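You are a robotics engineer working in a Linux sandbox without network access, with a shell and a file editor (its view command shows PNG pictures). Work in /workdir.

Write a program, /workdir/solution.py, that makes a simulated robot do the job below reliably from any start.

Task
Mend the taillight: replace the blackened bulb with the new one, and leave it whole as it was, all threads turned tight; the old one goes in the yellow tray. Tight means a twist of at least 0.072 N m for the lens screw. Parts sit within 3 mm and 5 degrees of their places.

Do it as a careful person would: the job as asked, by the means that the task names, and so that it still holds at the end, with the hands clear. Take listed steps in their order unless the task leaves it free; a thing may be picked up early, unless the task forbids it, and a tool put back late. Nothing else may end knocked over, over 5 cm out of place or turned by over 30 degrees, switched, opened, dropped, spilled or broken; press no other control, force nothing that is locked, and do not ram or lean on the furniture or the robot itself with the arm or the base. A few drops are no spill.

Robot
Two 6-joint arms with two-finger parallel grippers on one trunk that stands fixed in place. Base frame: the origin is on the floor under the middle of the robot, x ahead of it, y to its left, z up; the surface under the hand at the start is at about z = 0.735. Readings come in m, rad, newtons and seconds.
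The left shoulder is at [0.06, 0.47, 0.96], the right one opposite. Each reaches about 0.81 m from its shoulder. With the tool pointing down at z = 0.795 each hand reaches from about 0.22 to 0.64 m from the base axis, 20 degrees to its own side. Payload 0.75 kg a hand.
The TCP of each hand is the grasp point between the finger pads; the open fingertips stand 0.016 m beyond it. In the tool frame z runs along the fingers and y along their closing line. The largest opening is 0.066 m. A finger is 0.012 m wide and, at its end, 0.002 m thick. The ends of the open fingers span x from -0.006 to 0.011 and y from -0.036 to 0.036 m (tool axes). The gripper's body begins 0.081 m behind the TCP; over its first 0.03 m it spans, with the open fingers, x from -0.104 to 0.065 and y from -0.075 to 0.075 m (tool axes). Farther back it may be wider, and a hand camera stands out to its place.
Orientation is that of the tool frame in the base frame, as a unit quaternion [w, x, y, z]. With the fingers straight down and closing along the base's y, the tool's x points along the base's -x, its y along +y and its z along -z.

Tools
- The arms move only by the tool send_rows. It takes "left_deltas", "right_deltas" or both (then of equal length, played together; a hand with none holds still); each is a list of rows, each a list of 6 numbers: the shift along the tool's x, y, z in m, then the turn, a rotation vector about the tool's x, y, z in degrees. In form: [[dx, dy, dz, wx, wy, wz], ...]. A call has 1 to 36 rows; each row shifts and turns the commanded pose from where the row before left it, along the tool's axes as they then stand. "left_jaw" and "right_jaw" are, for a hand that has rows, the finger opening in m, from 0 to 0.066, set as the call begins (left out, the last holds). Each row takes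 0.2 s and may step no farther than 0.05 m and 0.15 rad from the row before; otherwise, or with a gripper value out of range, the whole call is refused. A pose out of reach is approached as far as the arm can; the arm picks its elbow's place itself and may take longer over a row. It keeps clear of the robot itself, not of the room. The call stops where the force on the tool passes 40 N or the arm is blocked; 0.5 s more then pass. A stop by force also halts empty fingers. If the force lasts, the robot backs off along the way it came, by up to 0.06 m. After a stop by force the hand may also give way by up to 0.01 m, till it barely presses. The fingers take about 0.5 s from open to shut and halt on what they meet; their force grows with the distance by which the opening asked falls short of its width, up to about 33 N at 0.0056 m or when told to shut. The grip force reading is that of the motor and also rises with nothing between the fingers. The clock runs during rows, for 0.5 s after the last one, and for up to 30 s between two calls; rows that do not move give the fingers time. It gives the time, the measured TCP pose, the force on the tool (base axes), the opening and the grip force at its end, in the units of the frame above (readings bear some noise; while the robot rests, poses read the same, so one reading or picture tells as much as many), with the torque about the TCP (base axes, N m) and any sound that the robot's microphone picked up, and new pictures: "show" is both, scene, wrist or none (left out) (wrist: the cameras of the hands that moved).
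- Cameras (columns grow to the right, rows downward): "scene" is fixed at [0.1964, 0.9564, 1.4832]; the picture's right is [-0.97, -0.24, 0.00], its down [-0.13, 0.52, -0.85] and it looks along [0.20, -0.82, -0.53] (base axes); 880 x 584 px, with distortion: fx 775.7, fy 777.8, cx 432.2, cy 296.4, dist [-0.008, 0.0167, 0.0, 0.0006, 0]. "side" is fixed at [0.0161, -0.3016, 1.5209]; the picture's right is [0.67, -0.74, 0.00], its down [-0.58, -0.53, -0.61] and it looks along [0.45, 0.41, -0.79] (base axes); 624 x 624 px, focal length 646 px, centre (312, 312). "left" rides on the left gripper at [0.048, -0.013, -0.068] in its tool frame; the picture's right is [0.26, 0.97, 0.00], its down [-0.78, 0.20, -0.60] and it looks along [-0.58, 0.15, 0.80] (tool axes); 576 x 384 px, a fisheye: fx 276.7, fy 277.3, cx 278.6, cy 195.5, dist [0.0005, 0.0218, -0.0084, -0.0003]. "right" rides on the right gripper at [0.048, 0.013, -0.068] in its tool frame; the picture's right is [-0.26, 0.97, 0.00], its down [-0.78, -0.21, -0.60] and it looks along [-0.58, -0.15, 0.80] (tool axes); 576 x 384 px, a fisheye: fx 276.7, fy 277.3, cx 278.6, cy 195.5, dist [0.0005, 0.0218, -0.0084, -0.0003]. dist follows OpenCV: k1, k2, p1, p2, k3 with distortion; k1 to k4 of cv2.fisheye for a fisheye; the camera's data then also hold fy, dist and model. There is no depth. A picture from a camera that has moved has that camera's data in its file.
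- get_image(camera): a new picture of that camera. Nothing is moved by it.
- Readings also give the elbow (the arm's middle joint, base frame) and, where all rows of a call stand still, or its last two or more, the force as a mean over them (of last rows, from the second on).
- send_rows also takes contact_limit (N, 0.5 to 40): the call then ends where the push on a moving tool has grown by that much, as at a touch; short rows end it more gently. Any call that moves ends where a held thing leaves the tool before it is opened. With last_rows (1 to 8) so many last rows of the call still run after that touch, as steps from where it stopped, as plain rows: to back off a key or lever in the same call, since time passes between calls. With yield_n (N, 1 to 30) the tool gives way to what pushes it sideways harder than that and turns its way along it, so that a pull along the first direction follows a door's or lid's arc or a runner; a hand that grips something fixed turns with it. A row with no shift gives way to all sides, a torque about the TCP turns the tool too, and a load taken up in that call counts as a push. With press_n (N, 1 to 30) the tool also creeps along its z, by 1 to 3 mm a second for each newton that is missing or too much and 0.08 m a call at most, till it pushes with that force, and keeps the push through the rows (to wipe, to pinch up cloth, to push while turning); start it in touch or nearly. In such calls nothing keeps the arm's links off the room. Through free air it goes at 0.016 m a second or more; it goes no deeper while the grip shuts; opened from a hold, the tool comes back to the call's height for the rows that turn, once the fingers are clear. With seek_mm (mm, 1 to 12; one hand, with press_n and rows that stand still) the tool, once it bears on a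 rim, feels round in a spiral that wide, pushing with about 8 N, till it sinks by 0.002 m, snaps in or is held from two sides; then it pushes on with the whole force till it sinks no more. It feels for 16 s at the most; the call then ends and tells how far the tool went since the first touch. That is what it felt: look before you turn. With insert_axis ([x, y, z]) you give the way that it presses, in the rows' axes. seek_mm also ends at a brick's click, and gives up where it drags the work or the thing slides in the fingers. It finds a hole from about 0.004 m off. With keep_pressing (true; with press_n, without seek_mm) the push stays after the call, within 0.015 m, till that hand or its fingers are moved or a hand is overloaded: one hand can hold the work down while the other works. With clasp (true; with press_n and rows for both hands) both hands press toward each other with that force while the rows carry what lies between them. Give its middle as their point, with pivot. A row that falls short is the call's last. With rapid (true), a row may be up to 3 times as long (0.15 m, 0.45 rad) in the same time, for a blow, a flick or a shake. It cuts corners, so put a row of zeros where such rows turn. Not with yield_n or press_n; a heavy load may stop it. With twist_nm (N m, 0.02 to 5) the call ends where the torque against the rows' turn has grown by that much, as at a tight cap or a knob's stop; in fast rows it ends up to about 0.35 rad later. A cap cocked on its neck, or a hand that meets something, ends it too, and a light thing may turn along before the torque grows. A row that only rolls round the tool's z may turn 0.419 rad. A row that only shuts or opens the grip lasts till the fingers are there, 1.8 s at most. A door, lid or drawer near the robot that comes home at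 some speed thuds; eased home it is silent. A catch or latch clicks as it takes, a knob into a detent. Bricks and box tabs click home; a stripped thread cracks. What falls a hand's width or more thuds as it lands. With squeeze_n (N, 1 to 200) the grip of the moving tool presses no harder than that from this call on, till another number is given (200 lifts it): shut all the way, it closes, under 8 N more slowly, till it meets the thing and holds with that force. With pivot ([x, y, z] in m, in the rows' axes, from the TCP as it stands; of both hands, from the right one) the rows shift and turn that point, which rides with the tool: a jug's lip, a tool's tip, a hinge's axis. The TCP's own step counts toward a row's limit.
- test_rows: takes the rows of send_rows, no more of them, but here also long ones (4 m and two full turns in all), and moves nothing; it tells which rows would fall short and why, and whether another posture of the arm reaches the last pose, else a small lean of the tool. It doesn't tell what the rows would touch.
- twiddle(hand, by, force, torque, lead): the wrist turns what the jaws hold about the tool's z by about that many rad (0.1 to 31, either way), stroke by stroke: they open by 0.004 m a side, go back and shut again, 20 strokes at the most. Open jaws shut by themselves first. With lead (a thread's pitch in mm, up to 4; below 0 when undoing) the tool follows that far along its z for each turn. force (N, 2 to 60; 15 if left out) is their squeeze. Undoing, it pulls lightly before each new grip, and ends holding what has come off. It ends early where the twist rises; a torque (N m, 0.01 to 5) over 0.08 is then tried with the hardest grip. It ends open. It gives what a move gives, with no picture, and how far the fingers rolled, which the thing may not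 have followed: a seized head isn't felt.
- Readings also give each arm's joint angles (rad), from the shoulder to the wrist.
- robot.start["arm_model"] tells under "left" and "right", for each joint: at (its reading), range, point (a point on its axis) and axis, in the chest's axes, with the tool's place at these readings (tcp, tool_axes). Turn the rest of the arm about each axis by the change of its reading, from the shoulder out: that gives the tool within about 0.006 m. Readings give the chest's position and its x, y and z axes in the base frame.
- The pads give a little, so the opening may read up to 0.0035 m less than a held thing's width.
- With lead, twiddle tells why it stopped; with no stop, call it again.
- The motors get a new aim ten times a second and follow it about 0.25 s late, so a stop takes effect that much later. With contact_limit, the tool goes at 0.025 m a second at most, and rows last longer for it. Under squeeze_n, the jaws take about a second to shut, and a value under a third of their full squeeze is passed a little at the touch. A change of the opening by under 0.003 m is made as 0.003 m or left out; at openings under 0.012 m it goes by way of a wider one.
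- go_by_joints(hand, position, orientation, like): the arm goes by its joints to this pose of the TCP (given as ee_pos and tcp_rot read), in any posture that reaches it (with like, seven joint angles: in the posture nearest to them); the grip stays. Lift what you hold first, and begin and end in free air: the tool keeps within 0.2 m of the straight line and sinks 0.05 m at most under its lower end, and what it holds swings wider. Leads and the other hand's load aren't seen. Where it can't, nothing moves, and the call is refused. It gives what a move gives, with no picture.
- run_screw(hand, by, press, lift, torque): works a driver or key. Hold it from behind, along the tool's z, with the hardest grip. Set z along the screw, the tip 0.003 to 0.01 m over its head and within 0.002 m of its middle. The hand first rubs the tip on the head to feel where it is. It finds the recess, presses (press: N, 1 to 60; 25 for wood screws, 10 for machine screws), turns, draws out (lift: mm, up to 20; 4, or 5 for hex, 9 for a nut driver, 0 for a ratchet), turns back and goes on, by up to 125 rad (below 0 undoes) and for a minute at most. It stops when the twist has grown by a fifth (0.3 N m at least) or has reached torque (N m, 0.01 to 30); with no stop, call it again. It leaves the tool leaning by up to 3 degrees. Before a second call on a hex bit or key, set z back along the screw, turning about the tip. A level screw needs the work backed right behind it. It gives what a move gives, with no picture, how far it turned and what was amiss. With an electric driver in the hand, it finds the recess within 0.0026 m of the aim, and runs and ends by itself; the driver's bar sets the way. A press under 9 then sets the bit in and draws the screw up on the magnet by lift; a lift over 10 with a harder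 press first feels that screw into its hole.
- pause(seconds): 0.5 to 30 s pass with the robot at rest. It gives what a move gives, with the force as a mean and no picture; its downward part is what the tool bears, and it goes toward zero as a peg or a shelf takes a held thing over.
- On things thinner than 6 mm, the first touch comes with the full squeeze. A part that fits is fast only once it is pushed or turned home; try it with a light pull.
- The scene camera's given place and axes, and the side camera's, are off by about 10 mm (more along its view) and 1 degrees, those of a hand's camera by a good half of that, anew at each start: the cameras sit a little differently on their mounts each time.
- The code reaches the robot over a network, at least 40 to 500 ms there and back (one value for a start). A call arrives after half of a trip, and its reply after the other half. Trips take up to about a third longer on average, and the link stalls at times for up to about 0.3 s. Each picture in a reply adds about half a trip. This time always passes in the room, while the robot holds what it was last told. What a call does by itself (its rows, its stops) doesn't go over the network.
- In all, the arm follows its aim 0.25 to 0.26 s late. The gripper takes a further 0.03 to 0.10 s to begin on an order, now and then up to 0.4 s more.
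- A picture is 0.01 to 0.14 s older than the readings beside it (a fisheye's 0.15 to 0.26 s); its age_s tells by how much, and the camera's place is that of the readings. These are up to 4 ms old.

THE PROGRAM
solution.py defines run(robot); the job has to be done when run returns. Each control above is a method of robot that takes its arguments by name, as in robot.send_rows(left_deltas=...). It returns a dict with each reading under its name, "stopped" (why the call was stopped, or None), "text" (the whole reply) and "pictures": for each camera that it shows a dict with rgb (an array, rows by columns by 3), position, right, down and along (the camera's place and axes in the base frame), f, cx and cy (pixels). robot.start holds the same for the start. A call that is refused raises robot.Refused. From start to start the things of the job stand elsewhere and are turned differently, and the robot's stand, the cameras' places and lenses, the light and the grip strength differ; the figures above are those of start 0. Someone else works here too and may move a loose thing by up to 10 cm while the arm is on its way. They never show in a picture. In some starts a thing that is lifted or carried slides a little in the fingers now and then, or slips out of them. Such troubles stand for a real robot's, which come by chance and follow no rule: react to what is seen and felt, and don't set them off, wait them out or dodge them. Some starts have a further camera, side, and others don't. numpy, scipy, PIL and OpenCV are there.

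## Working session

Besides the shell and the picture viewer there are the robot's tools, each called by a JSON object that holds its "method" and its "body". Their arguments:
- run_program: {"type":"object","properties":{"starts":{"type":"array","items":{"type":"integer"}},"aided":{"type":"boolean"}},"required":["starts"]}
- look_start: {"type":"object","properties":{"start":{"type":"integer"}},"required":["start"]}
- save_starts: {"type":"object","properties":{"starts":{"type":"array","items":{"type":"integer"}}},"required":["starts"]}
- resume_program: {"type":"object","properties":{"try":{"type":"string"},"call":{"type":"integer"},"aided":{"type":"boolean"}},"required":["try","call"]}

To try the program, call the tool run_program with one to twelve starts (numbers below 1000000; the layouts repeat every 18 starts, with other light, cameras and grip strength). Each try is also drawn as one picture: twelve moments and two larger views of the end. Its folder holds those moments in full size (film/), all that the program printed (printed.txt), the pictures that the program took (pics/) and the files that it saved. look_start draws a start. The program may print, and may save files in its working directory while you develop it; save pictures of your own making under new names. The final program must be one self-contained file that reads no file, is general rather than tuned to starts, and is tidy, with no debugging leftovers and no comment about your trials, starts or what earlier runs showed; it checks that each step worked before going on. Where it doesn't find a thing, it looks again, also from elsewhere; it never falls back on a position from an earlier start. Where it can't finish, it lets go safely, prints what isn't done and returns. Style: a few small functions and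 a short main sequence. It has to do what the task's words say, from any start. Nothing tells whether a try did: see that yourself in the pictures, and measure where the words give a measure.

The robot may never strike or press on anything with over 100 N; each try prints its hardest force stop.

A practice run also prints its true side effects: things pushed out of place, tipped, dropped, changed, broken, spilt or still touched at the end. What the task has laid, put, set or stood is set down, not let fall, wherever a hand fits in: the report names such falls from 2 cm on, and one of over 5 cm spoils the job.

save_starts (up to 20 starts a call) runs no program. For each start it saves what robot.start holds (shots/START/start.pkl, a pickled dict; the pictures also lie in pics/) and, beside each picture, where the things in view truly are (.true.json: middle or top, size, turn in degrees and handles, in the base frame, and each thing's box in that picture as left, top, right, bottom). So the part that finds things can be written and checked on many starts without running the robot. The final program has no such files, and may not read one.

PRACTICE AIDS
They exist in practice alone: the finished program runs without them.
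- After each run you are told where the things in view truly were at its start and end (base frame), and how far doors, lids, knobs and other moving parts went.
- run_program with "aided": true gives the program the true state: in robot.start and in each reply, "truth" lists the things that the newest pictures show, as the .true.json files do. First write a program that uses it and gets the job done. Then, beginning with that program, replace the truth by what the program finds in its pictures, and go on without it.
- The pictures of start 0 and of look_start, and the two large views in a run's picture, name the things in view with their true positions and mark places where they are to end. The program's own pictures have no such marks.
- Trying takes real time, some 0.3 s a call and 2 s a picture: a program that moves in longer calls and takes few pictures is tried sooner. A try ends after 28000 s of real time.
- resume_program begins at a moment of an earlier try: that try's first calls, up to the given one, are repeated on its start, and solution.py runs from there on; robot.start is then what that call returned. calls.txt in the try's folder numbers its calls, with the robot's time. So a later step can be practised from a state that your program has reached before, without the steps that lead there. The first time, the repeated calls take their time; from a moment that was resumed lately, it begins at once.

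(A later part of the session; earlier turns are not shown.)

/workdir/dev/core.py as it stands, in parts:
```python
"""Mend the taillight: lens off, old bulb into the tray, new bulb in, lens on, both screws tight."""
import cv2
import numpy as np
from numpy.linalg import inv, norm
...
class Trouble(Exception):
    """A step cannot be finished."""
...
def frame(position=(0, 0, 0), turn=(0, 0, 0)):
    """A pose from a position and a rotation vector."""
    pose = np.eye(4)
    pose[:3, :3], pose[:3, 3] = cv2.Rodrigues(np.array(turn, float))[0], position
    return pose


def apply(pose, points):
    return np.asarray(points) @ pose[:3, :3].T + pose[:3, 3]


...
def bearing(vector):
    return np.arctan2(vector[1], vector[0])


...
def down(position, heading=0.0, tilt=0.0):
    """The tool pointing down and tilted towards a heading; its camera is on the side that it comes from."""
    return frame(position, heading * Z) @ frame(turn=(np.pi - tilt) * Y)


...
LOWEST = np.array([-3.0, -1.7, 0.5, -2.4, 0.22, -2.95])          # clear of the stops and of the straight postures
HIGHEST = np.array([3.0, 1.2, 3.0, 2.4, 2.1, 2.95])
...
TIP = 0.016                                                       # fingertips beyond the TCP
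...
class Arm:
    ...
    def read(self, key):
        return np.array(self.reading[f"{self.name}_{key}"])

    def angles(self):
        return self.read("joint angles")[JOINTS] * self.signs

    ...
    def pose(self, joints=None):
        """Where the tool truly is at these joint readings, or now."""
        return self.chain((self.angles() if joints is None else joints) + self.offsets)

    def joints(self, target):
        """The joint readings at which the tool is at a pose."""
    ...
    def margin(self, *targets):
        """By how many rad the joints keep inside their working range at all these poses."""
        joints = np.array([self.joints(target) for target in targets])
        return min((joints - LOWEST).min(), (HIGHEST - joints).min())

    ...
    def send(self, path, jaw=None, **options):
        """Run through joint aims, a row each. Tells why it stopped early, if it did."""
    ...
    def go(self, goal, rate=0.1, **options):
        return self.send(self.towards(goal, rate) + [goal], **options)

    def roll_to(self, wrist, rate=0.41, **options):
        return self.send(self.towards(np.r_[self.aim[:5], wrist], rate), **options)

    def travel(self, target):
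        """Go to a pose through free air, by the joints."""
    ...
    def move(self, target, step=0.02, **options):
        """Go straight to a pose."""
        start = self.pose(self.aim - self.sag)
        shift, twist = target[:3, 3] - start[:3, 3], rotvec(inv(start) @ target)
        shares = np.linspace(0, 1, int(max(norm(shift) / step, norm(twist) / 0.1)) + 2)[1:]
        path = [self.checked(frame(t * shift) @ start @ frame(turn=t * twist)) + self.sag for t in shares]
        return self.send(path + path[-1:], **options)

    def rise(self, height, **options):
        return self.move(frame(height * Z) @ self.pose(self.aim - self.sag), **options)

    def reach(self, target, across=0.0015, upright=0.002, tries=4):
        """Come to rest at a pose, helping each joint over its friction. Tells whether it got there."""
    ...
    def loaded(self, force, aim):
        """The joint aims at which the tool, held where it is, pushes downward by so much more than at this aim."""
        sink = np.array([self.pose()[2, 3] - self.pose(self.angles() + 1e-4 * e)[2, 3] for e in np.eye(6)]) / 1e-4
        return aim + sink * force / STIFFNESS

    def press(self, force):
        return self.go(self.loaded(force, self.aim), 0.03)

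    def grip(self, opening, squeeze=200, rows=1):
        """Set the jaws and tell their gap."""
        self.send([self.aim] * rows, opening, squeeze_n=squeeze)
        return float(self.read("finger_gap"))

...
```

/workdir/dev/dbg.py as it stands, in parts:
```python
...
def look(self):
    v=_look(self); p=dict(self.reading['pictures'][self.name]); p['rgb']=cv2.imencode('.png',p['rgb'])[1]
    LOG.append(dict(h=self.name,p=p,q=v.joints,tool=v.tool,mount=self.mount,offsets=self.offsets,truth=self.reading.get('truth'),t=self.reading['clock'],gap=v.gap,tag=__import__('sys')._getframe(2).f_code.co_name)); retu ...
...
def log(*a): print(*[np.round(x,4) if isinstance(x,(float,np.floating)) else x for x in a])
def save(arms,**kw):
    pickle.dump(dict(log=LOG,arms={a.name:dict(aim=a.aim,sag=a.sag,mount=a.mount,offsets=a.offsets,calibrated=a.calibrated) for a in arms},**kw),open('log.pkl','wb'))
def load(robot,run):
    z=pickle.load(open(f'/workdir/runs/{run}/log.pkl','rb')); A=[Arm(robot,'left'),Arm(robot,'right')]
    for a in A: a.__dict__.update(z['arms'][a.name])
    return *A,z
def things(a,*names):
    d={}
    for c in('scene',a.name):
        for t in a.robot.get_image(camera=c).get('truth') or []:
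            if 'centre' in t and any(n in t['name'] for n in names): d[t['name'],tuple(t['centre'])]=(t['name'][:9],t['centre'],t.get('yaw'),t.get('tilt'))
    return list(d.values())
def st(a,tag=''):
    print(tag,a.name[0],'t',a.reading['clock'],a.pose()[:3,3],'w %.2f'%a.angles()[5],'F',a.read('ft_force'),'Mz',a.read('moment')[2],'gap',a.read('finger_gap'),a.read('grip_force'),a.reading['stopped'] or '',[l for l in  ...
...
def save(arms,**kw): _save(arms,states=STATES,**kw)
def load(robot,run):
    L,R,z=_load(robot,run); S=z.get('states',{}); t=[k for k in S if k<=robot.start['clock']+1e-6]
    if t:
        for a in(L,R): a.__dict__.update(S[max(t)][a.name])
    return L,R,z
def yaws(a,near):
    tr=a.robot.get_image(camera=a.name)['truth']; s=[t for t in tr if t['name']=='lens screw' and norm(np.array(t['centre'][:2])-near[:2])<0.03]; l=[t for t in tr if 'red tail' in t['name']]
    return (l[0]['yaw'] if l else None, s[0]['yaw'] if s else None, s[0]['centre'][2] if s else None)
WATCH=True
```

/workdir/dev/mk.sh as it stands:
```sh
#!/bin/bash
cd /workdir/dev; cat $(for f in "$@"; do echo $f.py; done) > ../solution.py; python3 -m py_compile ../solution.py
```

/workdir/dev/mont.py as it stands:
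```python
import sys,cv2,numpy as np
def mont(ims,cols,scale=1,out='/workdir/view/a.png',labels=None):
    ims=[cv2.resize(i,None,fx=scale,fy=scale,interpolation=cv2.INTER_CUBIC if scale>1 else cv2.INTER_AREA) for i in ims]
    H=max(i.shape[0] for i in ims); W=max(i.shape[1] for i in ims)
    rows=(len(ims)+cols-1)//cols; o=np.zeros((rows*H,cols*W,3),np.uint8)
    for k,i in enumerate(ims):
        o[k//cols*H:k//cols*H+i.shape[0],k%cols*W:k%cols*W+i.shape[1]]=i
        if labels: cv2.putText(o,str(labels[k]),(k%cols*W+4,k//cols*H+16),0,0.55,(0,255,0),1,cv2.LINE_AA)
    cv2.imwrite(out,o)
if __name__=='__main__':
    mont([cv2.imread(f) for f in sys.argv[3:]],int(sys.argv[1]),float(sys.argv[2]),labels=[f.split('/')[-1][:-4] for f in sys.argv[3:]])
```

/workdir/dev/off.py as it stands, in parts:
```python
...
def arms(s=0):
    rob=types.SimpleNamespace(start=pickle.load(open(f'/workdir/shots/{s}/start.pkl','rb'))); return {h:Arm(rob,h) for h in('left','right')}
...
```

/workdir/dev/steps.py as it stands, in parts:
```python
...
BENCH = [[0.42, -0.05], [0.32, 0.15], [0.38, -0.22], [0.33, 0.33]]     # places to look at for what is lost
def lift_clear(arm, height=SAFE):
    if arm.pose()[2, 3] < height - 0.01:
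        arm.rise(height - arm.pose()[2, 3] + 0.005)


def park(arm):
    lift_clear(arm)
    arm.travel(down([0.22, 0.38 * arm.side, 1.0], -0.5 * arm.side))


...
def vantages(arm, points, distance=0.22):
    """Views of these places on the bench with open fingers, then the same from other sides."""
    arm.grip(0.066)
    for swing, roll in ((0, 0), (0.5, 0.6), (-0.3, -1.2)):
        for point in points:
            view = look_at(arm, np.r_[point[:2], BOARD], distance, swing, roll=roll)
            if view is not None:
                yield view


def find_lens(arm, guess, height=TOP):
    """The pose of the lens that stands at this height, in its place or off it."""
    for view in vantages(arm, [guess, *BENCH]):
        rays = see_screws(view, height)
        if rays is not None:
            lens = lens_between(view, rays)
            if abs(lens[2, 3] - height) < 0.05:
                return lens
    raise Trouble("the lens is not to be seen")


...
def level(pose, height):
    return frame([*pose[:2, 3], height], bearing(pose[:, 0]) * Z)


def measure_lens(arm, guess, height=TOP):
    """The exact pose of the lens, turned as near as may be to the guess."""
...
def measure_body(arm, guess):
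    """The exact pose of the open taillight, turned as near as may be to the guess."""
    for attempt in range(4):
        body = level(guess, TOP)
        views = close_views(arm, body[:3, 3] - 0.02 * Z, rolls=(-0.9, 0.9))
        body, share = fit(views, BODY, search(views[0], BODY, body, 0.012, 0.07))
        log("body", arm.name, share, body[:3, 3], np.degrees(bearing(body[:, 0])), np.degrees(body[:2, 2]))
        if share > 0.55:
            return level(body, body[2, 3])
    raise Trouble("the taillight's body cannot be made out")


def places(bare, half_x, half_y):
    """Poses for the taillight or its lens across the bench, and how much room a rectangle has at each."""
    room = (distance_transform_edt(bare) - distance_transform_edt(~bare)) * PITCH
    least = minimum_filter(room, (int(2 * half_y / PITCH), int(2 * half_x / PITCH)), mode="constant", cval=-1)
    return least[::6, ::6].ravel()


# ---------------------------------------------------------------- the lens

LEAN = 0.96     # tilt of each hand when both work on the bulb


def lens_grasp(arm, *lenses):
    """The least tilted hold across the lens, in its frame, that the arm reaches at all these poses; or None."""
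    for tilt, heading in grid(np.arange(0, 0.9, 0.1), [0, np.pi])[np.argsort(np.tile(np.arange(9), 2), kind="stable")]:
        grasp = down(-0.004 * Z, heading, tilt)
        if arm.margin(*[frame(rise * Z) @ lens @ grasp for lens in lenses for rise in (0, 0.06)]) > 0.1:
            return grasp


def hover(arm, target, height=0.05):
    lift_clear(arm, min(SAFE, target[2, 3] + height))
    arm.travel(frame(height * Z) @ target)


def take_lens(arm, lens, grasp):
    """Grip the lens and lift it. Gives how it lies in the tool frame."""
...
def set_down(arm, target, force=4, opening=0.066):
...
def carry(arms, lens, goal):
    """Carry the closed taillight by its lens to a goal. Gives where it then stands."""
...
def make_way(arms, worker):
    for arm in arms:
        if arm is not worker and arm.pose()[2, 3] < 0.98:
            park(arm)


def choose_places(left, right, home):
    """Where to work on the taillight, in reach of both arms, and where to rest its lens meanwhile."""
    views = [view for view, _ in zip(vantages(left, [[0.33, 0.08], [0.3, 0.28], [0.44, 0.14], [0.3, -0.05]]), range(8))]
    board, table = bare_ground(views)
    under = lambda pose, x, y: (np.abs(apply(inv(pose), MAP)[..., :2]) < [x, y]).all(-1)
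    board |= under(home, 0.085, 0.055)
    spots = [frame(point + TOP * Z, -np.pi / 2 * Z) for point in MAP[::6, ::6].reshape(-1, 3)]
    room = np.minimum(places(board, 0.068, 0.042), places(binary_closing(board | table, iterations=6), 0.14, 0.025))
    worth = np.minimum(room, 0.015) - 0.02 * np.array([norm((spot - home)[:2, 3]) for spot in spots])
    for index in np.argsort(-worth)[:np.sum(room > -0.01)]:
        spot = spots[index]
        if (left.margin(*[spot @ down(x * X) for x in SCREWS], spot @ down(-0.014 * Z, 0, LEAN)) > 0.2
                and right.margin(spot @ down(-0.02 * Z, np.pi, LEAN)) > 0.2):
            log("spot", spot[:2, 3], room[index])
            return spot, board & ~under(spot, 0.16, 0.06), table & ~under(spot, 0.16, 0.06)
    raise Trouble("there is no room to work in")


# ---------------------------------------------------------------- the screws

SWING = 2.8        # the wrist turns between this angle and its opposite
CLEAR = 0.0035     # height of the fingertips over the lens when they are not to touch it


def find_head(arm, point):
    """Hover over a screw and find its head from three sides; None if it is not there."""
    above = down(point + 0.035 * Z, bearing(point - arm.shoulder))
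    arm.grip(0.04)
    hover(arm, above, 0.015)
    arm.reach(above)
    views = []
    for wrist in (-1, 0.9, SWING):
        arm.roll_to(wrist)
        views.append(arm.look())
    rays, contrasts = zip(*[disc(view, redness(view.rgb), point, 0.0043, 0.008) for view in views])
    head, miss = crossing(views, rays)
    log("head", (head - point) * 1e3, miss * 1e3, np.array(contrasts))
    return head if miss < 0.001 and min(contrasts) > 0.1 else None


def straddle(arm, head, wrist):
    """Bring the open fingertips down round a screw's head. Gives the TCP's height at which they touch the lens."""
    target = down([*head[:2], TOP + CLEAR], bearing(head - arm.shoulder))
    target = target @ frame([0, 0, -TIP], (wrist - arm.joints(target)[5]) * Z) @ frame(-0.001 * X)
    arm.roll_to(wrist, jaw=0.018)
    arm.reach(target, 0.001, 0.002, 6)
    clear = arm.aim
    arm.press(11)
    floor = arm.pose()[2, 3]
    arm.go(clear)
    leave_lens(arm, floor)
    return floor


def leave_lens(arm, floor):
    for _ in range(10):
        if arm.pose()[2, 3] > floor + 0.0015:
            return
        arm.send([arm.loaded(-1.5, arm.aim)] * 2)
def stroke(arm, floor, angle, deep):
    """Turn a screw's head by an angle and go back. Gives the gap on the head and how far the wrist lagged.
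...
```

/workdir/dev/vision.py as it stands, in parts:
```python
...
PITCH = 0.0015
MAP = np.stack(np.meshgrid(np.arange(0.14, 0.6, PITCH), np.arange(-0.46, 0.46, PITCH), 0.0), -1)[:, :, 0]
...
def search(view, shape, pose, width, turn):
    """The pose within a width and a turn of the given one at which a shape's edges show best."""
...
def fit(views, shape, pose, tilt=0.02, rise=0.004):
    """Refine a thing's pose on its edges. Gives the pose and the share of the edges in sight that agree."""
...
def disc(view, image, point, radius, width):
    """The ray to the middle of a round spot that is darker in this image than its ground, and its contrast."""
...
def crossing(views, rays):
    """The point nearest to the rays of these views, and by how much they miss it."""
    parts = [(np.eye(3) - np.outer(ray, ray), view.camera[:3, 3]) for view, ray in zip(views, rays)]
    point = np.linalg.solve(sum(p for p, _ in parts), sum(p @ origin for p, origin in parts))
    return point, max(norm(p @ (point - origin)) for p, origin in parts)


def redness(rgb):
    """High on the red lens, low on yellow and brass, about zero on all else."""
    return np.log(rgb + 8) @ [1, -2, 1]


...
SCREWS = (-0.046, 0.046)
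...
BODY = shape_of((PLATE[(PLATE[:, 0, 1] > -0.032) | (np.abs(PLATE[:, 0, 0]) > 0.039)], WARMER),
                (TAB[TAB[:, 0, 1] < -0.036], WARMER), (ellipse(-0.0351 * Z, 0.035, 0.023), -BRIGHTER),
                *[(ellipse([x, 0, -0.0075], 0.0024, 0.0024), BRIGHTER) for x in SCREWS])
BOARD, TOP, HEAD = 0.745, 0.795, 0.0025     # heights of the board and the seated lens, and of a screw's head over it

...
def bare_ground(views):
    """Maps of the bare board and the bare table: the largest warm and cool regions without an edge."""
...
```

```bash
cd /workdir/dev
cat > c7.py <<'E'
from off import *
from plan import things
A=arms(); L,R=A['left'],A['right']
P={'Lcentre':(L,down(-0.004*Z)),'Lscrew':(L,down([-0.046,0,0.05])),'Lpull':(L,down(-0.014*Z,0,0.96)),'Rpull':(R,down([0.015,0,-0.022],np.pi,0.96)),'Rhold':(R,down([0.047,0,-0.01],np.pi,0.87)),'Rins':(R,down([0,0,0.0],np.pi,0.84))}
for yaw in(-90,-105):
  print('yaw',yaw)
  for x in(0.24,0.28,0.32,0.36):
    for y in(-0.02,0.04,0.1,0.16):
        S=frame([x,y,TOP],np.radians(yaw)*Z); o=[]
        for k,(a,T) in P.items():
            q=a.joints(S@T); m=np.minimum(q-LOWEST,HIGHEST-q); o.append('%s %.2f(%d)'%(k,m.min(),m.argmin()))
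        print(x,y,' '.join(o))
E
python3 c7.py | head -18
```

```text
yaw -90
0.24 -0.02 Lcentre 0.41(1) Lscrew 0.63(1) Lpull 0.09(3) Rpull 0.05(3) Rhold 0.18(3) Rins 0.24(4)
0.24 0.04 Lcentre 0.57(1) Lscrew 0.76(4) Lpull 0.07(3) Rpull 0.07(3) Rhold 0.21(3) Rins 0.15(4)
0.24 0.1 Lcentre 0.59(4) Lscrew 0.67(4) Lpull 0.02(5) Rpull 0.17(3) Rhold 0.17(4) Rins 0.08(4)
0.24 0.16 Lcentre 0.49(4) Lscrew 0.60(4) Lpull -0.08(5) Rpull 0.12(4) Rhold 0.08(4) Rins 0.08(4)
0.28 -0.02 Lcentre 0.35(1) Lscrew 0.58(1) Lpull 0.28(3) Rpull 0.22(5) Rhold 0.33(5) Rins 0.26(4)
0.28 0.04 Lcentre 0.53(1) Lscrew 0.74(1) Lpull 0.24(5) Rpull 0.26(3) Rhold 0.28(4) Rins 0.18(4)
0.28 0.1 Lcentre 0.64(4) Lscrew 0.71(4) Lpull 0.13(5) Rpull 0.24(4) Rhold 0.20(4) Rins 0.14(4)
0.28 0.16 Lcentre 0.53(4) Lscrew 0.63(4) Lpull 0.04(5) Rpull 0.15(4) Rhold 0.14(4) Rins 0.16(4)
0.32 -0.02 Lcentre 0.29(1) Lscrew 0.52(1) Lpull 0.36(4) Rpull 0.35(5) Rhold 0.39(4) Rins 0.29(4)
0.32 0.04 Lcentre 0.47(1) Lscrew 0.68(1) Lpull 0.36(5) Rpull 0.36(4) Rhold 0.31(4) Rins 0.23(4)
0.32 0.1 Lcentre 0.61(1) Lscrew 0.75(4) Lpull 0.25(5) Rpull 0.27(4) Rhold 0.24(4) Rins 0.20(4)
0.32 0.16 Lcentre 0.58(4) Lscrew 0.67(4) Lpull 0.16(5) Rpull 0.20(1) Rhold 0.20(4) Rins 0.20(1)
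0.36 -0.02 Lcentre 0.19(1) Lscrew 0.44(1) Lpull 0.38(4) Rpull 0.46(4) Rhold 0.41(4) Rins 0.33(4)
0.36 0.04 Lcentre 0.40(1) Lscrew 0.61(1) Lpull 0.46(4) Rpull 0.38(4) Rhold 0.34(4) Rins 0.29(4)
0.36 0.1 Lcentre 0.55(1) Lscrew 0.74(1) Lpull 0.38(5) Rpull 0.28(1) Rhold 0.29(4) Rins 0.28(4)
0.36 0.16 Lcentre 0.64(4) Lscrew 0.72(4) Lpull 0.29(5) Rpull 0.13(1) Rhold 0.25(1) Rins 0.12(1)
yaw -105
```

```bash
cd /workdir/dev; python3 - <<'E'
s=open('steps.py').read()
i=s.index('# ---------------------------------------------------------------- the screws')
s=s[:i]+'''# ---------------------------------------------------------------- the screws

HOLD = down([0.047, 0, -0.01], np.pi, 0.87)     # the right hand on the lens, while the left works at its other end
WOUND = -2.85                                   # the left wrist's angle at one end of a stroke


def across(lens):
    """The lens's pose with its x axis to the robot's right."""
    return lens if lens[1, 0] < 0 else lens @ frame(turn=np.pi * Z)


def hold_lens(right, lens):
    """Grip the lens by its right end and press it down. Gives its pose."""
    for _ in range(3):
        lens = level(measure_lens(right, lens), TOP)
        hover(right, lens @ HOLD)
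        right.reach(frame(0.025 * Z) @ lens @ HOLD)
        right.reach(lens @ HOLD)
        if abs(right.grip(0, 20, 3) - WIDTH) < 0.004:
            right.press(6)
            return lens
        let_go(right)
    raise Trouble("the lens cannot be held")


def let_go(arm, opening=0.066):
    arm.go(arm.angles() + arm.sag, 0.03)
    arm.grip(opening, rows=2)
    arm.rise(0.06)


def find_head(arm, lens):
    """Hover over the left screw and find its head from three sides. Gives it and the wrist angles of a stroke."""
    point = apply(lens, [SCREWS[0], 0, HEAD + 0.002])
    swing = WOUND, arm.joints(lens @ down([SCREWS[0], 0, TIP]))[5] - 0.8
    arm.grip(0.04)
    hover(arm, upright(arm, point + 0.035 * Z, swing[1]), 0.015)
    arm.reach(upright(arm, point + 0.035 * Z, swing[1]))
    views = []
    for wrist in np.linspace(swing[1], swing[0], 3):
        arm.roll_to(wrist)
        views.append(arm.look())
    rays, contrasts = zip(*[disc(view, redness(view.rgb), point, 0.0043, 0.008) for view in views])
    head, miss = crossing(views, rays)
    log("head", (head - point) * 1e3, miss * 1e3, np.array(contrasts), swing)
    return head if miss < 0.001 and min(contrasts) > 0.1 else None, swing


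def upright(arm, point, wrist):
    """The tool pointing down at a point, with the wrist at this angle."""
    target = down(point, bearing(point - arm.shoulder))
    return target @ frame(turn=(wrist - arm.joints(target)[5]) * Z)


def strokes(arm, head, start, end, press):
    """Turn a screw with the fingertips, stroke by stroke. Yields the gap on its head and how far the wrist lagged."""
    target = upright(arm, np.r_[head[:2], TOP + TIP], start) @ frame(-0.0015 * X)
    arm.roll_to(start, jaw=0.018)
    arm.reach(frame(0.004 * Z) @ target, 0.001, 0.002, 6)
    rest, roll = arm.joints(target) + arm.sag, np.linspace(0, end - start, int(abs(end - start) / 0.41) + 2)[:, None] * np.eye(6)[5]
    lifted, pressed, eased = (arm.loaded(force, rest) for force in (-3.5, press, 2))
    arm.send([rest] + [pressed] * 3)
    while True:
        seen = apply(inv(arm.pose()), head) * 1e3
        arm.send([pressed] * 4 + [*(eased + roll)], 0, squeeze_n=200)
        result = arm.read("finger_gap"), abs(arm.aim[5] - arm.angles()[5])
        log("stroke", seen.round(1), *result, yaws(arm, head) if WATCH else "")
        arm.send([lifted + roll[-1]] * 3 + [*(lifted + roll[::-1])] + [pressed] * 2, 0.018)
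        yield result


def undo_screw(left, right, lens):
    """Turn the left screw out of its post; it stays in the lens. Gives the lens's pose."""
    make_way([left], right)
    lens, seated = hold_lens(right, across(lens)), None
    for _ in range(6):
        head, swing = find_head(left, lens)
        if head is None:
            break
        seated = seated or head[2]
        if head[2] > seated + 0.0042:
            lift_clear(left)
            let_go(right)
            return lens
        turns = (seated + 0.006 - head[2]) / 0.0007
        for _, (gap, _) in zip(range(int(turns * 2 * np.pi / np.ptp(swing))), strokes(left, head, *swing[::-1], 8)):
            if gap < 0.005:
                break
        left.rise(0.04)
    raise Trouble("a lens screw does not come loose")
'''
s=s.replace('''LEAN = 0.96     # tilt of each hand when both work on the bulb
''','''LEAN = 0.96        # tilt of each hand when both work on the bulb
WIDTH = 0.0555     # gap of the fingers on the lens
''')
s=s.replace('''        if (left.margin(*[spot @ down(x * X) for x in SCREWS], spot @ down(-0.014 * Z, 0, LEAN)) > 0.2
                and right.margin(spot @ down(-0.02 * Z, np.pi, LEAN)) > 0.2):''','''        if min(left.margin(spot @ down(0 * Z), spot @ down(-0.014 * Z, 0, LEAN)),
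               right.margin(spot @ HOLD, spot @ down(-0.02 * Z, np.pi, LEAN))) > 0.1:''')
open('steps.py','w').write(s)
s=open('core.py').read()
s=s.replace('''        shares = np.linspace(0, 1, int(max(norm(shift)''','''        if twist[2] * (self.joints(target)[5] - self.aim[5]) < -4:
            twist *= 1 - 2 * np.pi / norm(twist)
        shares = np.linspace(0, 1, int(max(norm(shift)''')
open('core.py','w').write(s)
E
cat > t8.py <<'E'
def run(robot):
    L,R,z=load(robot,'036_start1'); A=L,R; lens=frame([0.3436,0.0308,0.795],np.radians(-88.46)*Z); K={}
    L.travel(frame(0.03*Z)@L.pose()); R.travel(frame(0.01*Z)@R.pose())
    try:
        K['lens']=lens=undo_screw(L,R,lens); print(things(L,'red tail','screw'))
        K['lens']=lens=carry(A,lens,lens@frame(turn=np.pi*Z)); print(things(L,'red tail','screw'))
    except Trouble as e: print('TROUBLE',e)
    finally: save([L,R],**K)
E
sed -i 's/^WATCH=True/WATCH=False/' dbg.py; ./mk.sh core vision steps dbg t8
```

```text
(no output)
```

{"method": "resume_program", "body": {"try": "036_start1", "call": 135, "aided": true}}

```text
start 1: the program ran to its end; ended at 469 s after 122 calls; force stops 0; side effects: none; picture: runs/045_start1/film.png
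truly, at the start (base frame, m): taillight body middle [0.406, 0.06, 0.767], turned -76.0 degrees; red tail lens middle [0.413, 0.061, 0.773], turned -76.0 degrees; new bulb middle [0.348, -0.147, 0.754], turned 75.0 degrees; lens screw middle [0.402, 0.106, 0.787], turned -76.0 degrees; lens screw middle [0.423, 0.017, 0.787], turned -76.0 degrees; yellow tray top [0.425, 0.221, 0.749], turned -90.0 degrees; yellow tray middle [0.425, 0.221, 0.76], turned -90.0 degrees; orange cross screwdriver middle [0.272, -0.118, 0.76], turned -90.0 degrees; taillight parts board middle [0.364, 0.022, 0.746], turned -90.0 degrees; taillight leaflet middle [0.719, 0.061, 0.868], turned -101.0 degrees; orange work shirt middle [0.589, 0.495, 0.781], its own corners (two of the hem, then the upper outer ends) [[0.549, 0.535, 0.737], [0.483, 0.46, 0.737], [0.605, 0.435, 0.736], [0.513, 0.601, 0.736]], the middle of its top edge [0.59, 0.497, 0.737], 12% lying open
truly, at the end (base frame, m): taillight body middle [0.346, 0.03, 0.767], turned 89.0 degrees; red tail lens middle [0.339, 0.03, 0.773], turned 89.0 degrees; new bulb middle [0.348, -0.147, 0.754], turned 75.0 degrees; lens screw middle [0.338, -0.015, 0.792], turned 153.0 degrees; lens screw middle [0.34, 0.076, 0.787], turned 89.0 degrees; yellow tray top [0.425, 0.221, 0.749], turned -90.0 degrees; taillight parts board middle [0.363, 0.021, 0.746], turned -90.0 degrees; orange cross screwdriver middle [0.272, -0.118, 0.76], turned -90.0 degrees; yellow tray middle [0.425, 0.221, 0.76], turned -90.0 degrees; taillight leaflet middle [0.719, 0.061, 0.868], turned -101.0 degrees; yellow patch lead middle [0.514, -0.515, 0.737]
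lens right 0.7673 [0.3442 0.0312 0.7946] -89.4776 [-0.0552  0.0681]
head [-0.792  -1.6938 -3.0541] 0.1517 [0.7003 0.7678 0.286 ] (-2.85, np.float64(-0.09267021023392308))
stroke [ 0.5  0.3 14.2] 0.008 0.0081 
stroke [ 1.8 -0.6 14.2] 0.008 0.0111 
stroke [ 0.9 -0.8 13.7] 0.008 0.0081 
stroke [ 1.4 -0.7 14.7] 0.008 0.0091 
stroke [ 1.3  0.3 14. ] 0.008 0.0091 
stroke [ 0.1  0.1 14.2] 0.008 0.0081 
stroke [ 1.9 -0.6 14. ] 0.008 0.0111 
stroke [ 1.6 -0.6 13.5] 0.008 0.0061 
stroke [ 1.9 -1.  14.2] 0.008 0.0081 
stroke [ 0.6 -1.8 13.7] 0.008 0.0091 
stroke [ 1.  -1.8 13.5] 0.008 0.0111 
stroke [ 0.4 -0.9 13.5] 0.008 0.0131 
stroke [ 1.7 -1.4 14.1] 0.008 0.0111 
stroke [ 0.6  0.3 13.7] 0.008 0.0091 
stroke [ 0.6 -1.8 13.7] 0.008 0.0081 
stroke [ 2.1 -0.4 13.9] 0.008 0.0151 
stroke [ 1.3 -1.5 14.2] 0.008 0.0091 
stroke [ 0.8 -2.6 14.2] 0.008 0.0081 
stroke [-0.  -2.3 13.6] 0.008 0.0081 
head [ 1.3197 -0.6104  2.2202] 0.2832 [0.6192 0.7077 0.316 ] (-2.85, np.float64(-0.09267021023392308))
[('red tail ', [0.34, 0.03, 0.773], -92.0, 0), ('lens scre', [0.342, 0.076, 0.792], -18.0, 0), ('lens scre', [0.338, -0.016, 0.787], -92.0, 0), ('orange cr', [0.272, -0.118, 0.76], -90.0, 0)]
lens left 0.8535 [0.3437 0.0305 0.7942] -90.8312 [ 0.2007 -0.0112]
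set [-0.6062  0.426   1.6081]
lens left 0.7935 [0.3434 0.0315 0.7938] 90.7103 [ 0.7363 -0.5579]
[('red tail ', [0.339, 0.03, 0.773], 89.0, 0), ('lens scre', [0.338, -0.015, 0.792], 153.0, 0), ('lens scre', [0.34, 0.076, 0.787], 89.0, 0), ('orange cr', [0.272, -0.118, 0.76], -90.0, 0)]
```

```bash
cd /workdir; tail -1 runs/045_start1/calls.txt
```

```text
257 468.8 s get_image
```

```bash
cd /workdir/runs; for d in 034_start0 035_start{1,2,3,5,7,9,11,13,14,15,16,17} 036_start1 042_start1 044_start1 045_start1; do f=$(ls -tr $d/pics/*.png | head -1); g=$(ls -tr $d/pics/*.png | tail -1); echo $d $(stat -c %y $f | cut -c12-19) $(stat -c %y $g | cut -c12-19) $(stat -c %y $d/film.png | cut -c12-19) $(tail -1 $d/calls.txt); done; nproc; ps aux --sort=-%cpu | head -5 | cut -c1-150
```

```text
034_start0 00:00:00 00:00:00 00:00:00 85 130.9 s send_rows
035_start1 00:00:00 00:00:00 00:00:00 91 139.2 s send_rows
035_start2 00:00:00 00:00:00 00:00:00 85 116.5 s send_rows
035_start3 00:00:00 00:00:00 00:00:00 85 137.7 s send_rows
035_start5 00:00:00 00:00:00 00:00:00 97 133.1 s send_rows
035_start7 00:00:00 00:00:00 00:00:00 91 121.7 s send_rows
035_start9 00:00:00 00:00:00 00:00:00 86 121.5 s send_rows
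035_start11 00:00:00 00:00:00 00:00:00 85 159.5 s send_rows
035_start13 00:00:00 00:00:00 00:00:00 111 173.1 s send_rows
035_start14 00:00:00 00:00:00 00:00:00 84 140.0 s send_rows
035_start15 00:00:00 00:00:00 00:00:00 85 115.0 s send_rows
035_start16 00:00:00 00:00:00 00:00:00 92 165.6 s send_rows
035_start17 00:00:00 00:00:00 00:00:00 86 126.5 s send_rows
036_start1 00:00:00 00:00:00 00:00:00 270 463.0 s send_rows
042_start1 00:00:00 00:00:00 00:00:00 338 533.0 s send_rows
044_start1 00:00:00 00:00:00 00:00:00 351 548.4 s send_rows
045_start1 00:00:00 00:00:00 00:00:00 257 468.8 s get_image
2
USER       PID %CPU %MEM    VSZ   RSS TTY      STAT START   TIME COMMAND
agent     6670  6.8  0.0   5784  3136 ?        S    01:22   0:00 bash /dev/fd/3
root      3583  0.2  0.0      0     0 ?        I    Dec30   0:29 [kdamond.0]
root         1  0.1  0.3  65232 13292 ?        S<Ll Dec30   1:29 /process_api --firecracker-init --addr 0.0.0.0:2024 --max-ws-buffer-size 32768 --bloc
```

```bash
cd /workdir/dev; python3 - <<'E'
s=open('steps.py').read()
i=s.index('def choose_places('); j=s.index('# ---------------------------------------------------------------- the screws')
s=s[:i]+'''def survey(arm, points):
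    arm.grip(0.066)
    return bare_ground(list(islice(vantages(arm, points), len(points) + 2)))


def under(pose, half_x, half_y):
    """Map of a rectangle about a pose."""
    return (np.abs(apply(inv(pose), MAP)[..., :2]) < [half_x, half_y]).all(-1)


def places(room, height, near):
    """Poses across the bench, the roomiest first and of those the nearest to a pose."""
    points, room = MAP[::6, ::6].reshape(-1, 3), room[::6, ::6].ravel()
    worth = np.minimum(room, 0.015) - 0.02 * norm(points[:, :2] - near[:2, 3], axis=1)
    return [frame(points[k] + height * Z, -np.pi / 2 * Z) for k in np.argsort(-worth) if room[k] > -0.005]


def work_place(left, right, home):
    """A bare place on the board where both hands can work on the taillight."""
    board, table = survey(left, [[0.33, 0.08], [0.3, 0.28], [0.44, 0.14], [0.3, -0.05]])
    board |= under(home, 0.085, 0.055)
    room = np.minimum(room_for(board, 0.07, 0.045), room_for(binary_closing(board | table, iterations=6), 0.14, 0.02))
    for spot in places(room, TOP, home):
        if min(left.margin(spot @ down(0 * Z), spot @ PULL), right.margin(spot @ HOLD, spot @ PIN)) > 0.1:
            return spot
    raise Trouble("there is no room to work in")


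def take_off_lens(left, lens):
    """Stand the lens, with its loose screws in it, on a bare place. Gives its pose there."""
    _, table = survey(left, [[0.3, 0.33], [0.3, 0.2]])
    room = room_for(table & ~under(lens, 0.17, 0.08), 0.07, 0.04)
    rests = (rest for rest in places(room, TABLE + HEIGHT, lens) if lens_grasp(left, rest, lens) is not None)
    rest = next(rests, None)
    if rest is None:
        raise Trouble("there is no room for the lens")
    lens = level(measure_lens(left, across(lens)), TOP)
    target = rest @ inv(take_lens(left, lens, lens_grasp(left, rest, lens)))
    left.move(frame((TOP - rest[2, 3] + 0.045) * Z) @ target)
    set_down(left, target)
    return rest


'''+s[j:]
i=s.index('def places(bare'); j=s.index('# ---------------------------------------------------------------- the lens')
s=s[:i]+'''def room_for(bare, half_x, half_y):
    """Map of the room round a rectangle that lies across the bench; below zero where it does not fit."""
    room = (distance_transform_edt(bare) - distance_transform_edt(~bare)) * PITCH
    return minimum_filter(room, (int(2 * half_y / PITCH), int(2 * half_x / PITCH)), mode="constant", cval=-1)


'''+s[j:]
s=s.replace('''    """Views of these places on the bench with open fingers, then the same from other sides."""
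    arm.grip(0.066)
''','''    """Views of these places on the bench, then the same from other sides."""
''')
s=s.replace('''    for view in vantages(arm, [guess, *BENCH]):
        rays = see_screws''','''    arm.grip(0.066)
    for view in vantages(arm, [guess, *BENCH]):
        rays = see_screws''')
s=s.replace('''LEAN = 0.96        # tilt of each hand when both work on the bulb
''','''HEIGHT = 0.043     # of the lens
''')
s+='''

# ---------------------------------------------------------------- the bulbs

LEAN = 0.96                                     # tilt of a hand at the socket
SEAT = np.array([0, 0, -0.014])                 # the middle of a seated bulb's glass
PINCH = np.array([0.002, 0, 0.006])             # the middle of a held bulb's glass, in the tool frame
PULL = down(SEAT, 0, LEAN) @ frame(-PINCH)      # the left hand on the old bulb
PIN = down([0.008, 0, -0.0382], np.pi, LEAN) @ frame([-0.0086, 0, -TIP])     # the right fingertips on the body beside it


def approach(arm, target, opening):
    """Come to a pose from behind and above."""
    arm.grip(opening)
    hover(arm, target @ frame(-0.03 * Z), 0.04)
    arm.reach(frame(0.015 * Z) @ target @ frame(-0.01 * Z))
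    return arm.reach(target)


def pull_bulb(left, right, body):
    """Pull the old bulb out with the left hand while the right one pins the body down."""
    seen = measure_body(left, body)
    park(left)
    body = measure_body(right, body)
    print(approach(right, body @ PIN, 0.05)); st(right)
    right.press(10); st(right)
    print(approach(left, seen @ PULL, 0.034)); st(left)
    left.grip(0, 200, 3); st(left)
    right.press(16); st(right)
    rest, height = left.aim, left.pose()[2, 3]
    for force in range(6, 46, 4):
        left.go(left.loaded(-force, rest), 0.04); st(left); print('   R', np.array(left.reading['right_ft_force']), left.reading['right_ee_pos'], things(left, 'black', 'body'))
        if left.pose()[2, 3] > height + 0.015:
            break
    return body
'''
open('steps.py','w').write(s)
s=open('core.py').read()
s=s.replace('import cv2\n','from itertools import islice\n\nimport cv2\n')
open('core.py','w').write(s)
s=open('vision.py').read()
s=s.replace("BOARD, TOP, HEAD = 0.745, 0.795, 0.0025     # heights of the board and the seated lens, and of a screw's head over it","TABLE, BOARD, TOP = 0.735, 0.745, 0.795     # heights of the table, the board and the seated lens\nHEAD = 0.0025                               # of the middle of a screw's head over the lens")
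open('vision.py','w').write(s)
E
cat > t8.py <<'E'
def run(robot):
    L,R,z=load(robot,'045_start1'); A=L,R; lens=z['lens']; K={}
    try:
        K['lens']=lens=undo_screw(L,R,lens); park(R)
        K['rest']=rest=take_off_lens(L,lens); print(rest[:3,3],things(L,'red tail','screw','body'),L.reading['clock'])
        K['body']=body=pull_bulb(L,R,lens@frame(turn=np.pi*Z)@frame(turn=0*Z) if 0 else lens)
    except Trouble as e: print('TROUBLE',e)
    finally: save([L,R],**K)
E
python3 - <<'E'
s=open('/workdir/dev/steps.py').read()
s=s.replace('''        body, share = fit(views, BODY, search(views[0], BODY, body, 0.012, 0.07))
''','''        fits = [fit(views, BODY, search(views[0], BODY, body @ frame(turn=half * Z), 0.012, 0.07)) for half in (0, np.pi)]
        body, share = max(fits, key=lambda found: found[1])
''').replace("            return level(body, body[2, 3])","            return across(level(body, TOP))").replace('The exact pose of the open taillight, turned as near as may be to the guess.','The exact pose of the open taillight.')
open('/workdir/dev/steps.py','w').write(s)
E
sed -i 's/lens@frame(turn=np.pi\*Z)@frame(turn=0\*Z) if 0 else lens/lens/' t8.py; ./mk.sh core vision steps dbg t8
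```

```text
(no output)
```

{"method": "resume_program", "body": {"try": "045_start1", "call": 257, "aided": true}}

```text
start 1: the program crashed; ended at 548 s after 46 calls; force stops 0; side effects: tail lens is still touched; tail screw0 is still touched; picture: runs/046_start1/film.png
truly, at the start (base frame, m): taillight body middle [0.406, 0.06, 0.767], turned -76.0 degrees; red tail lens middle [0.413, 0.061, 0.773], turned -76.0 degrees; new bulb middle [0.348, -0.147, 0.754], turned 75.0 degrees; lens screw middle [0.402, 0.106, 0.787], turned -76.0 degrees; lens screw middle [0.423, 0.017, 0.787], turned -76.0 degrees; yellow tray top [0.425, 0.221, 0.749], turned -90.0 degrees; yellow tray middle [0.425, 0.221, 0.76], turned -90.0 degrees; orange cross screwdriver middle [0.272, -0.118, 0.76], turned -90.0 degrees; taillight parts board middle [0.364, 0.022, 0.746], turned -90.0 degrees; taillight leaflet middle [0.719, 0.061, 0.868], turned -101.0 degrees; orange work shirt middle [0.589, 0.495, 0.781], its own corners (two of the hem, then the upper outer ends) [[0.549, 0.535, 0.737], [0.483, 0.46, 0.737], [0.605, 0.435, 0.736], [0.513, 0.601, 0.736]], the middle of its top edge [0.59, 0.497, 0.737], 12% lying open
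truly, at the end (base frame, m): taillight body middle [0.304, 0.037, 0.767], turned -94.0 degrees; red tail lens middle [0.31, 0.037, 0.773], turned -94.0 degrees; new bulb middle [0.348, -0.147, 0.754], turned 75.0 degrees; lens screw middle [0.313, 0.083, 0.792], turned 110.0 degrees; lens screw middle [0.307, -0.009, 0.787], turned -94.0 degrees; yellow tray top [0.425, 0.221, 0.749], turned -90.0 degrees; taillight parts board middle [0.363, 0.021, 0.746], turned -90.0 degrees; orange cross screwdriver middle [0.273, -0.118, 0.76], turned -84.0 degrees; yellow tray middle [0.425, 0.221, 0.76], turned -90.0 degrees; taillight leaflet middle [0.719, 0.061, 0.868], turned -101.0 degrees
lens right 0.3772 [0.3378 0.0367 0.7977] -92.9314 [-0.9346  1.4194]
lens right 0.7578 [0.3122 0.0394 0.7934] -91.7169 [-1.2014 -0.8964]
head [-0.6172 -1.6145  1.6993] 0.3894 [0.7501 0.7078 0.2977] (-2.85, np.float64(-0.09646525943953721))
stroke [-1.4  0.5  9.5] 0.008 0.0085 
stroke [-0.4 -0.1  9.6] 0.0 0.0 
Traceback (most recent call last):
  File "solution.py", line 955, in run
    K['lens']=lens=undo_screw(L,R,lens); park(R)
                   ~~~~~~~~~~^^^^^^^^^^
  File "solution.py", line 869, in undo_screw
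    for _, (gap, _) in zip(range(int(turns * 2 * np.pi / np.ptp(swing))), strokes(left, head, *swing[::-1], 8)):
                       ~~~^^^^^^^^^^^^^^^^^^^^^^^^^^^^^^^^^^^^^^^^^^^^^^^^^^^^^^^^^^^^^^^^^^^^^^^^^^^^^^^^^^^^^
  File "solution.py", line 851, in strokes
    arm.send([lifted + roll[-1]] * 3 + [*(lifted + roll[::-1])] + [pressed] * 2, 0.018)
    ~~~~~~~~^^^^^^^^^^^^^^^^^^^^^^^^^^^^^^^^^^^^^^^^^^^^^^^^^^^^^^^^^^^^^^^^^^^^^^^^^^^
  File "solution.py", line 938, in g
    r=f(self,*a,**k); STATES[self.reading['clock']]={x.name:{k:v for k,v in x.__dict__.items() if k not in('robot','reading')} for x in ARMS[-2:]}; return r
  File "solution.py", line 124, in send
    self.reading = self.robot.send_rows(**{f"{self.name}_deltas": rows}, **options)
                   ~~~~~~~~~~~~~~~~~~~~^^^^^^^^^^^^^^^^^^^^^^^^^^^^^^^^^^^^^^^^^^^^
Refused: row 1 steps farther than a row can; nothing moved
```

```bash
cd /workdir; tail -1 runs/046_start1/calls.txt; grep -v ^stroke runs/046_start1/printed.txt | head -14 | cut -c1-330
```

```text
302 547.5 s send_rows
lens right 0.3772 [0.3378 0.0367 0.7977] -92.9314 [-0.9346  1.4194]
lens right 0.7578 [0.3122 0.0394 0.7934] -91.7169 [-1.2014 -0.8964]
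head [-0.6172 -1.6145  1.6993] 0.3894 [0.7501 0.7078 0.2977] (-2.85, np.float64(-0.09646525943953721))
Traceback (most recent call last):
  File "solution.py", line 955, in run
    K['lens']=lens=undo_screw(L,R,lens); park(R)
                   ~~~~~~~~~~^^^^^^^^^^
  File "solution.py", line 869, in undo_screw
    for _, (gap, _) in zip(range(int(turns * 2 * np.pi / np.ptp(swing))), strokes(left, head, *swing[::-1], 8)):
                       ~~~^^^^^^^^^^^^^^^^^^^^^^^^^^^^^^^^^^^^^^^^^^^^^^^^^^^^^^^^^^^^^^^^^^^^^^^^^^^^^^^^^^^^^
```

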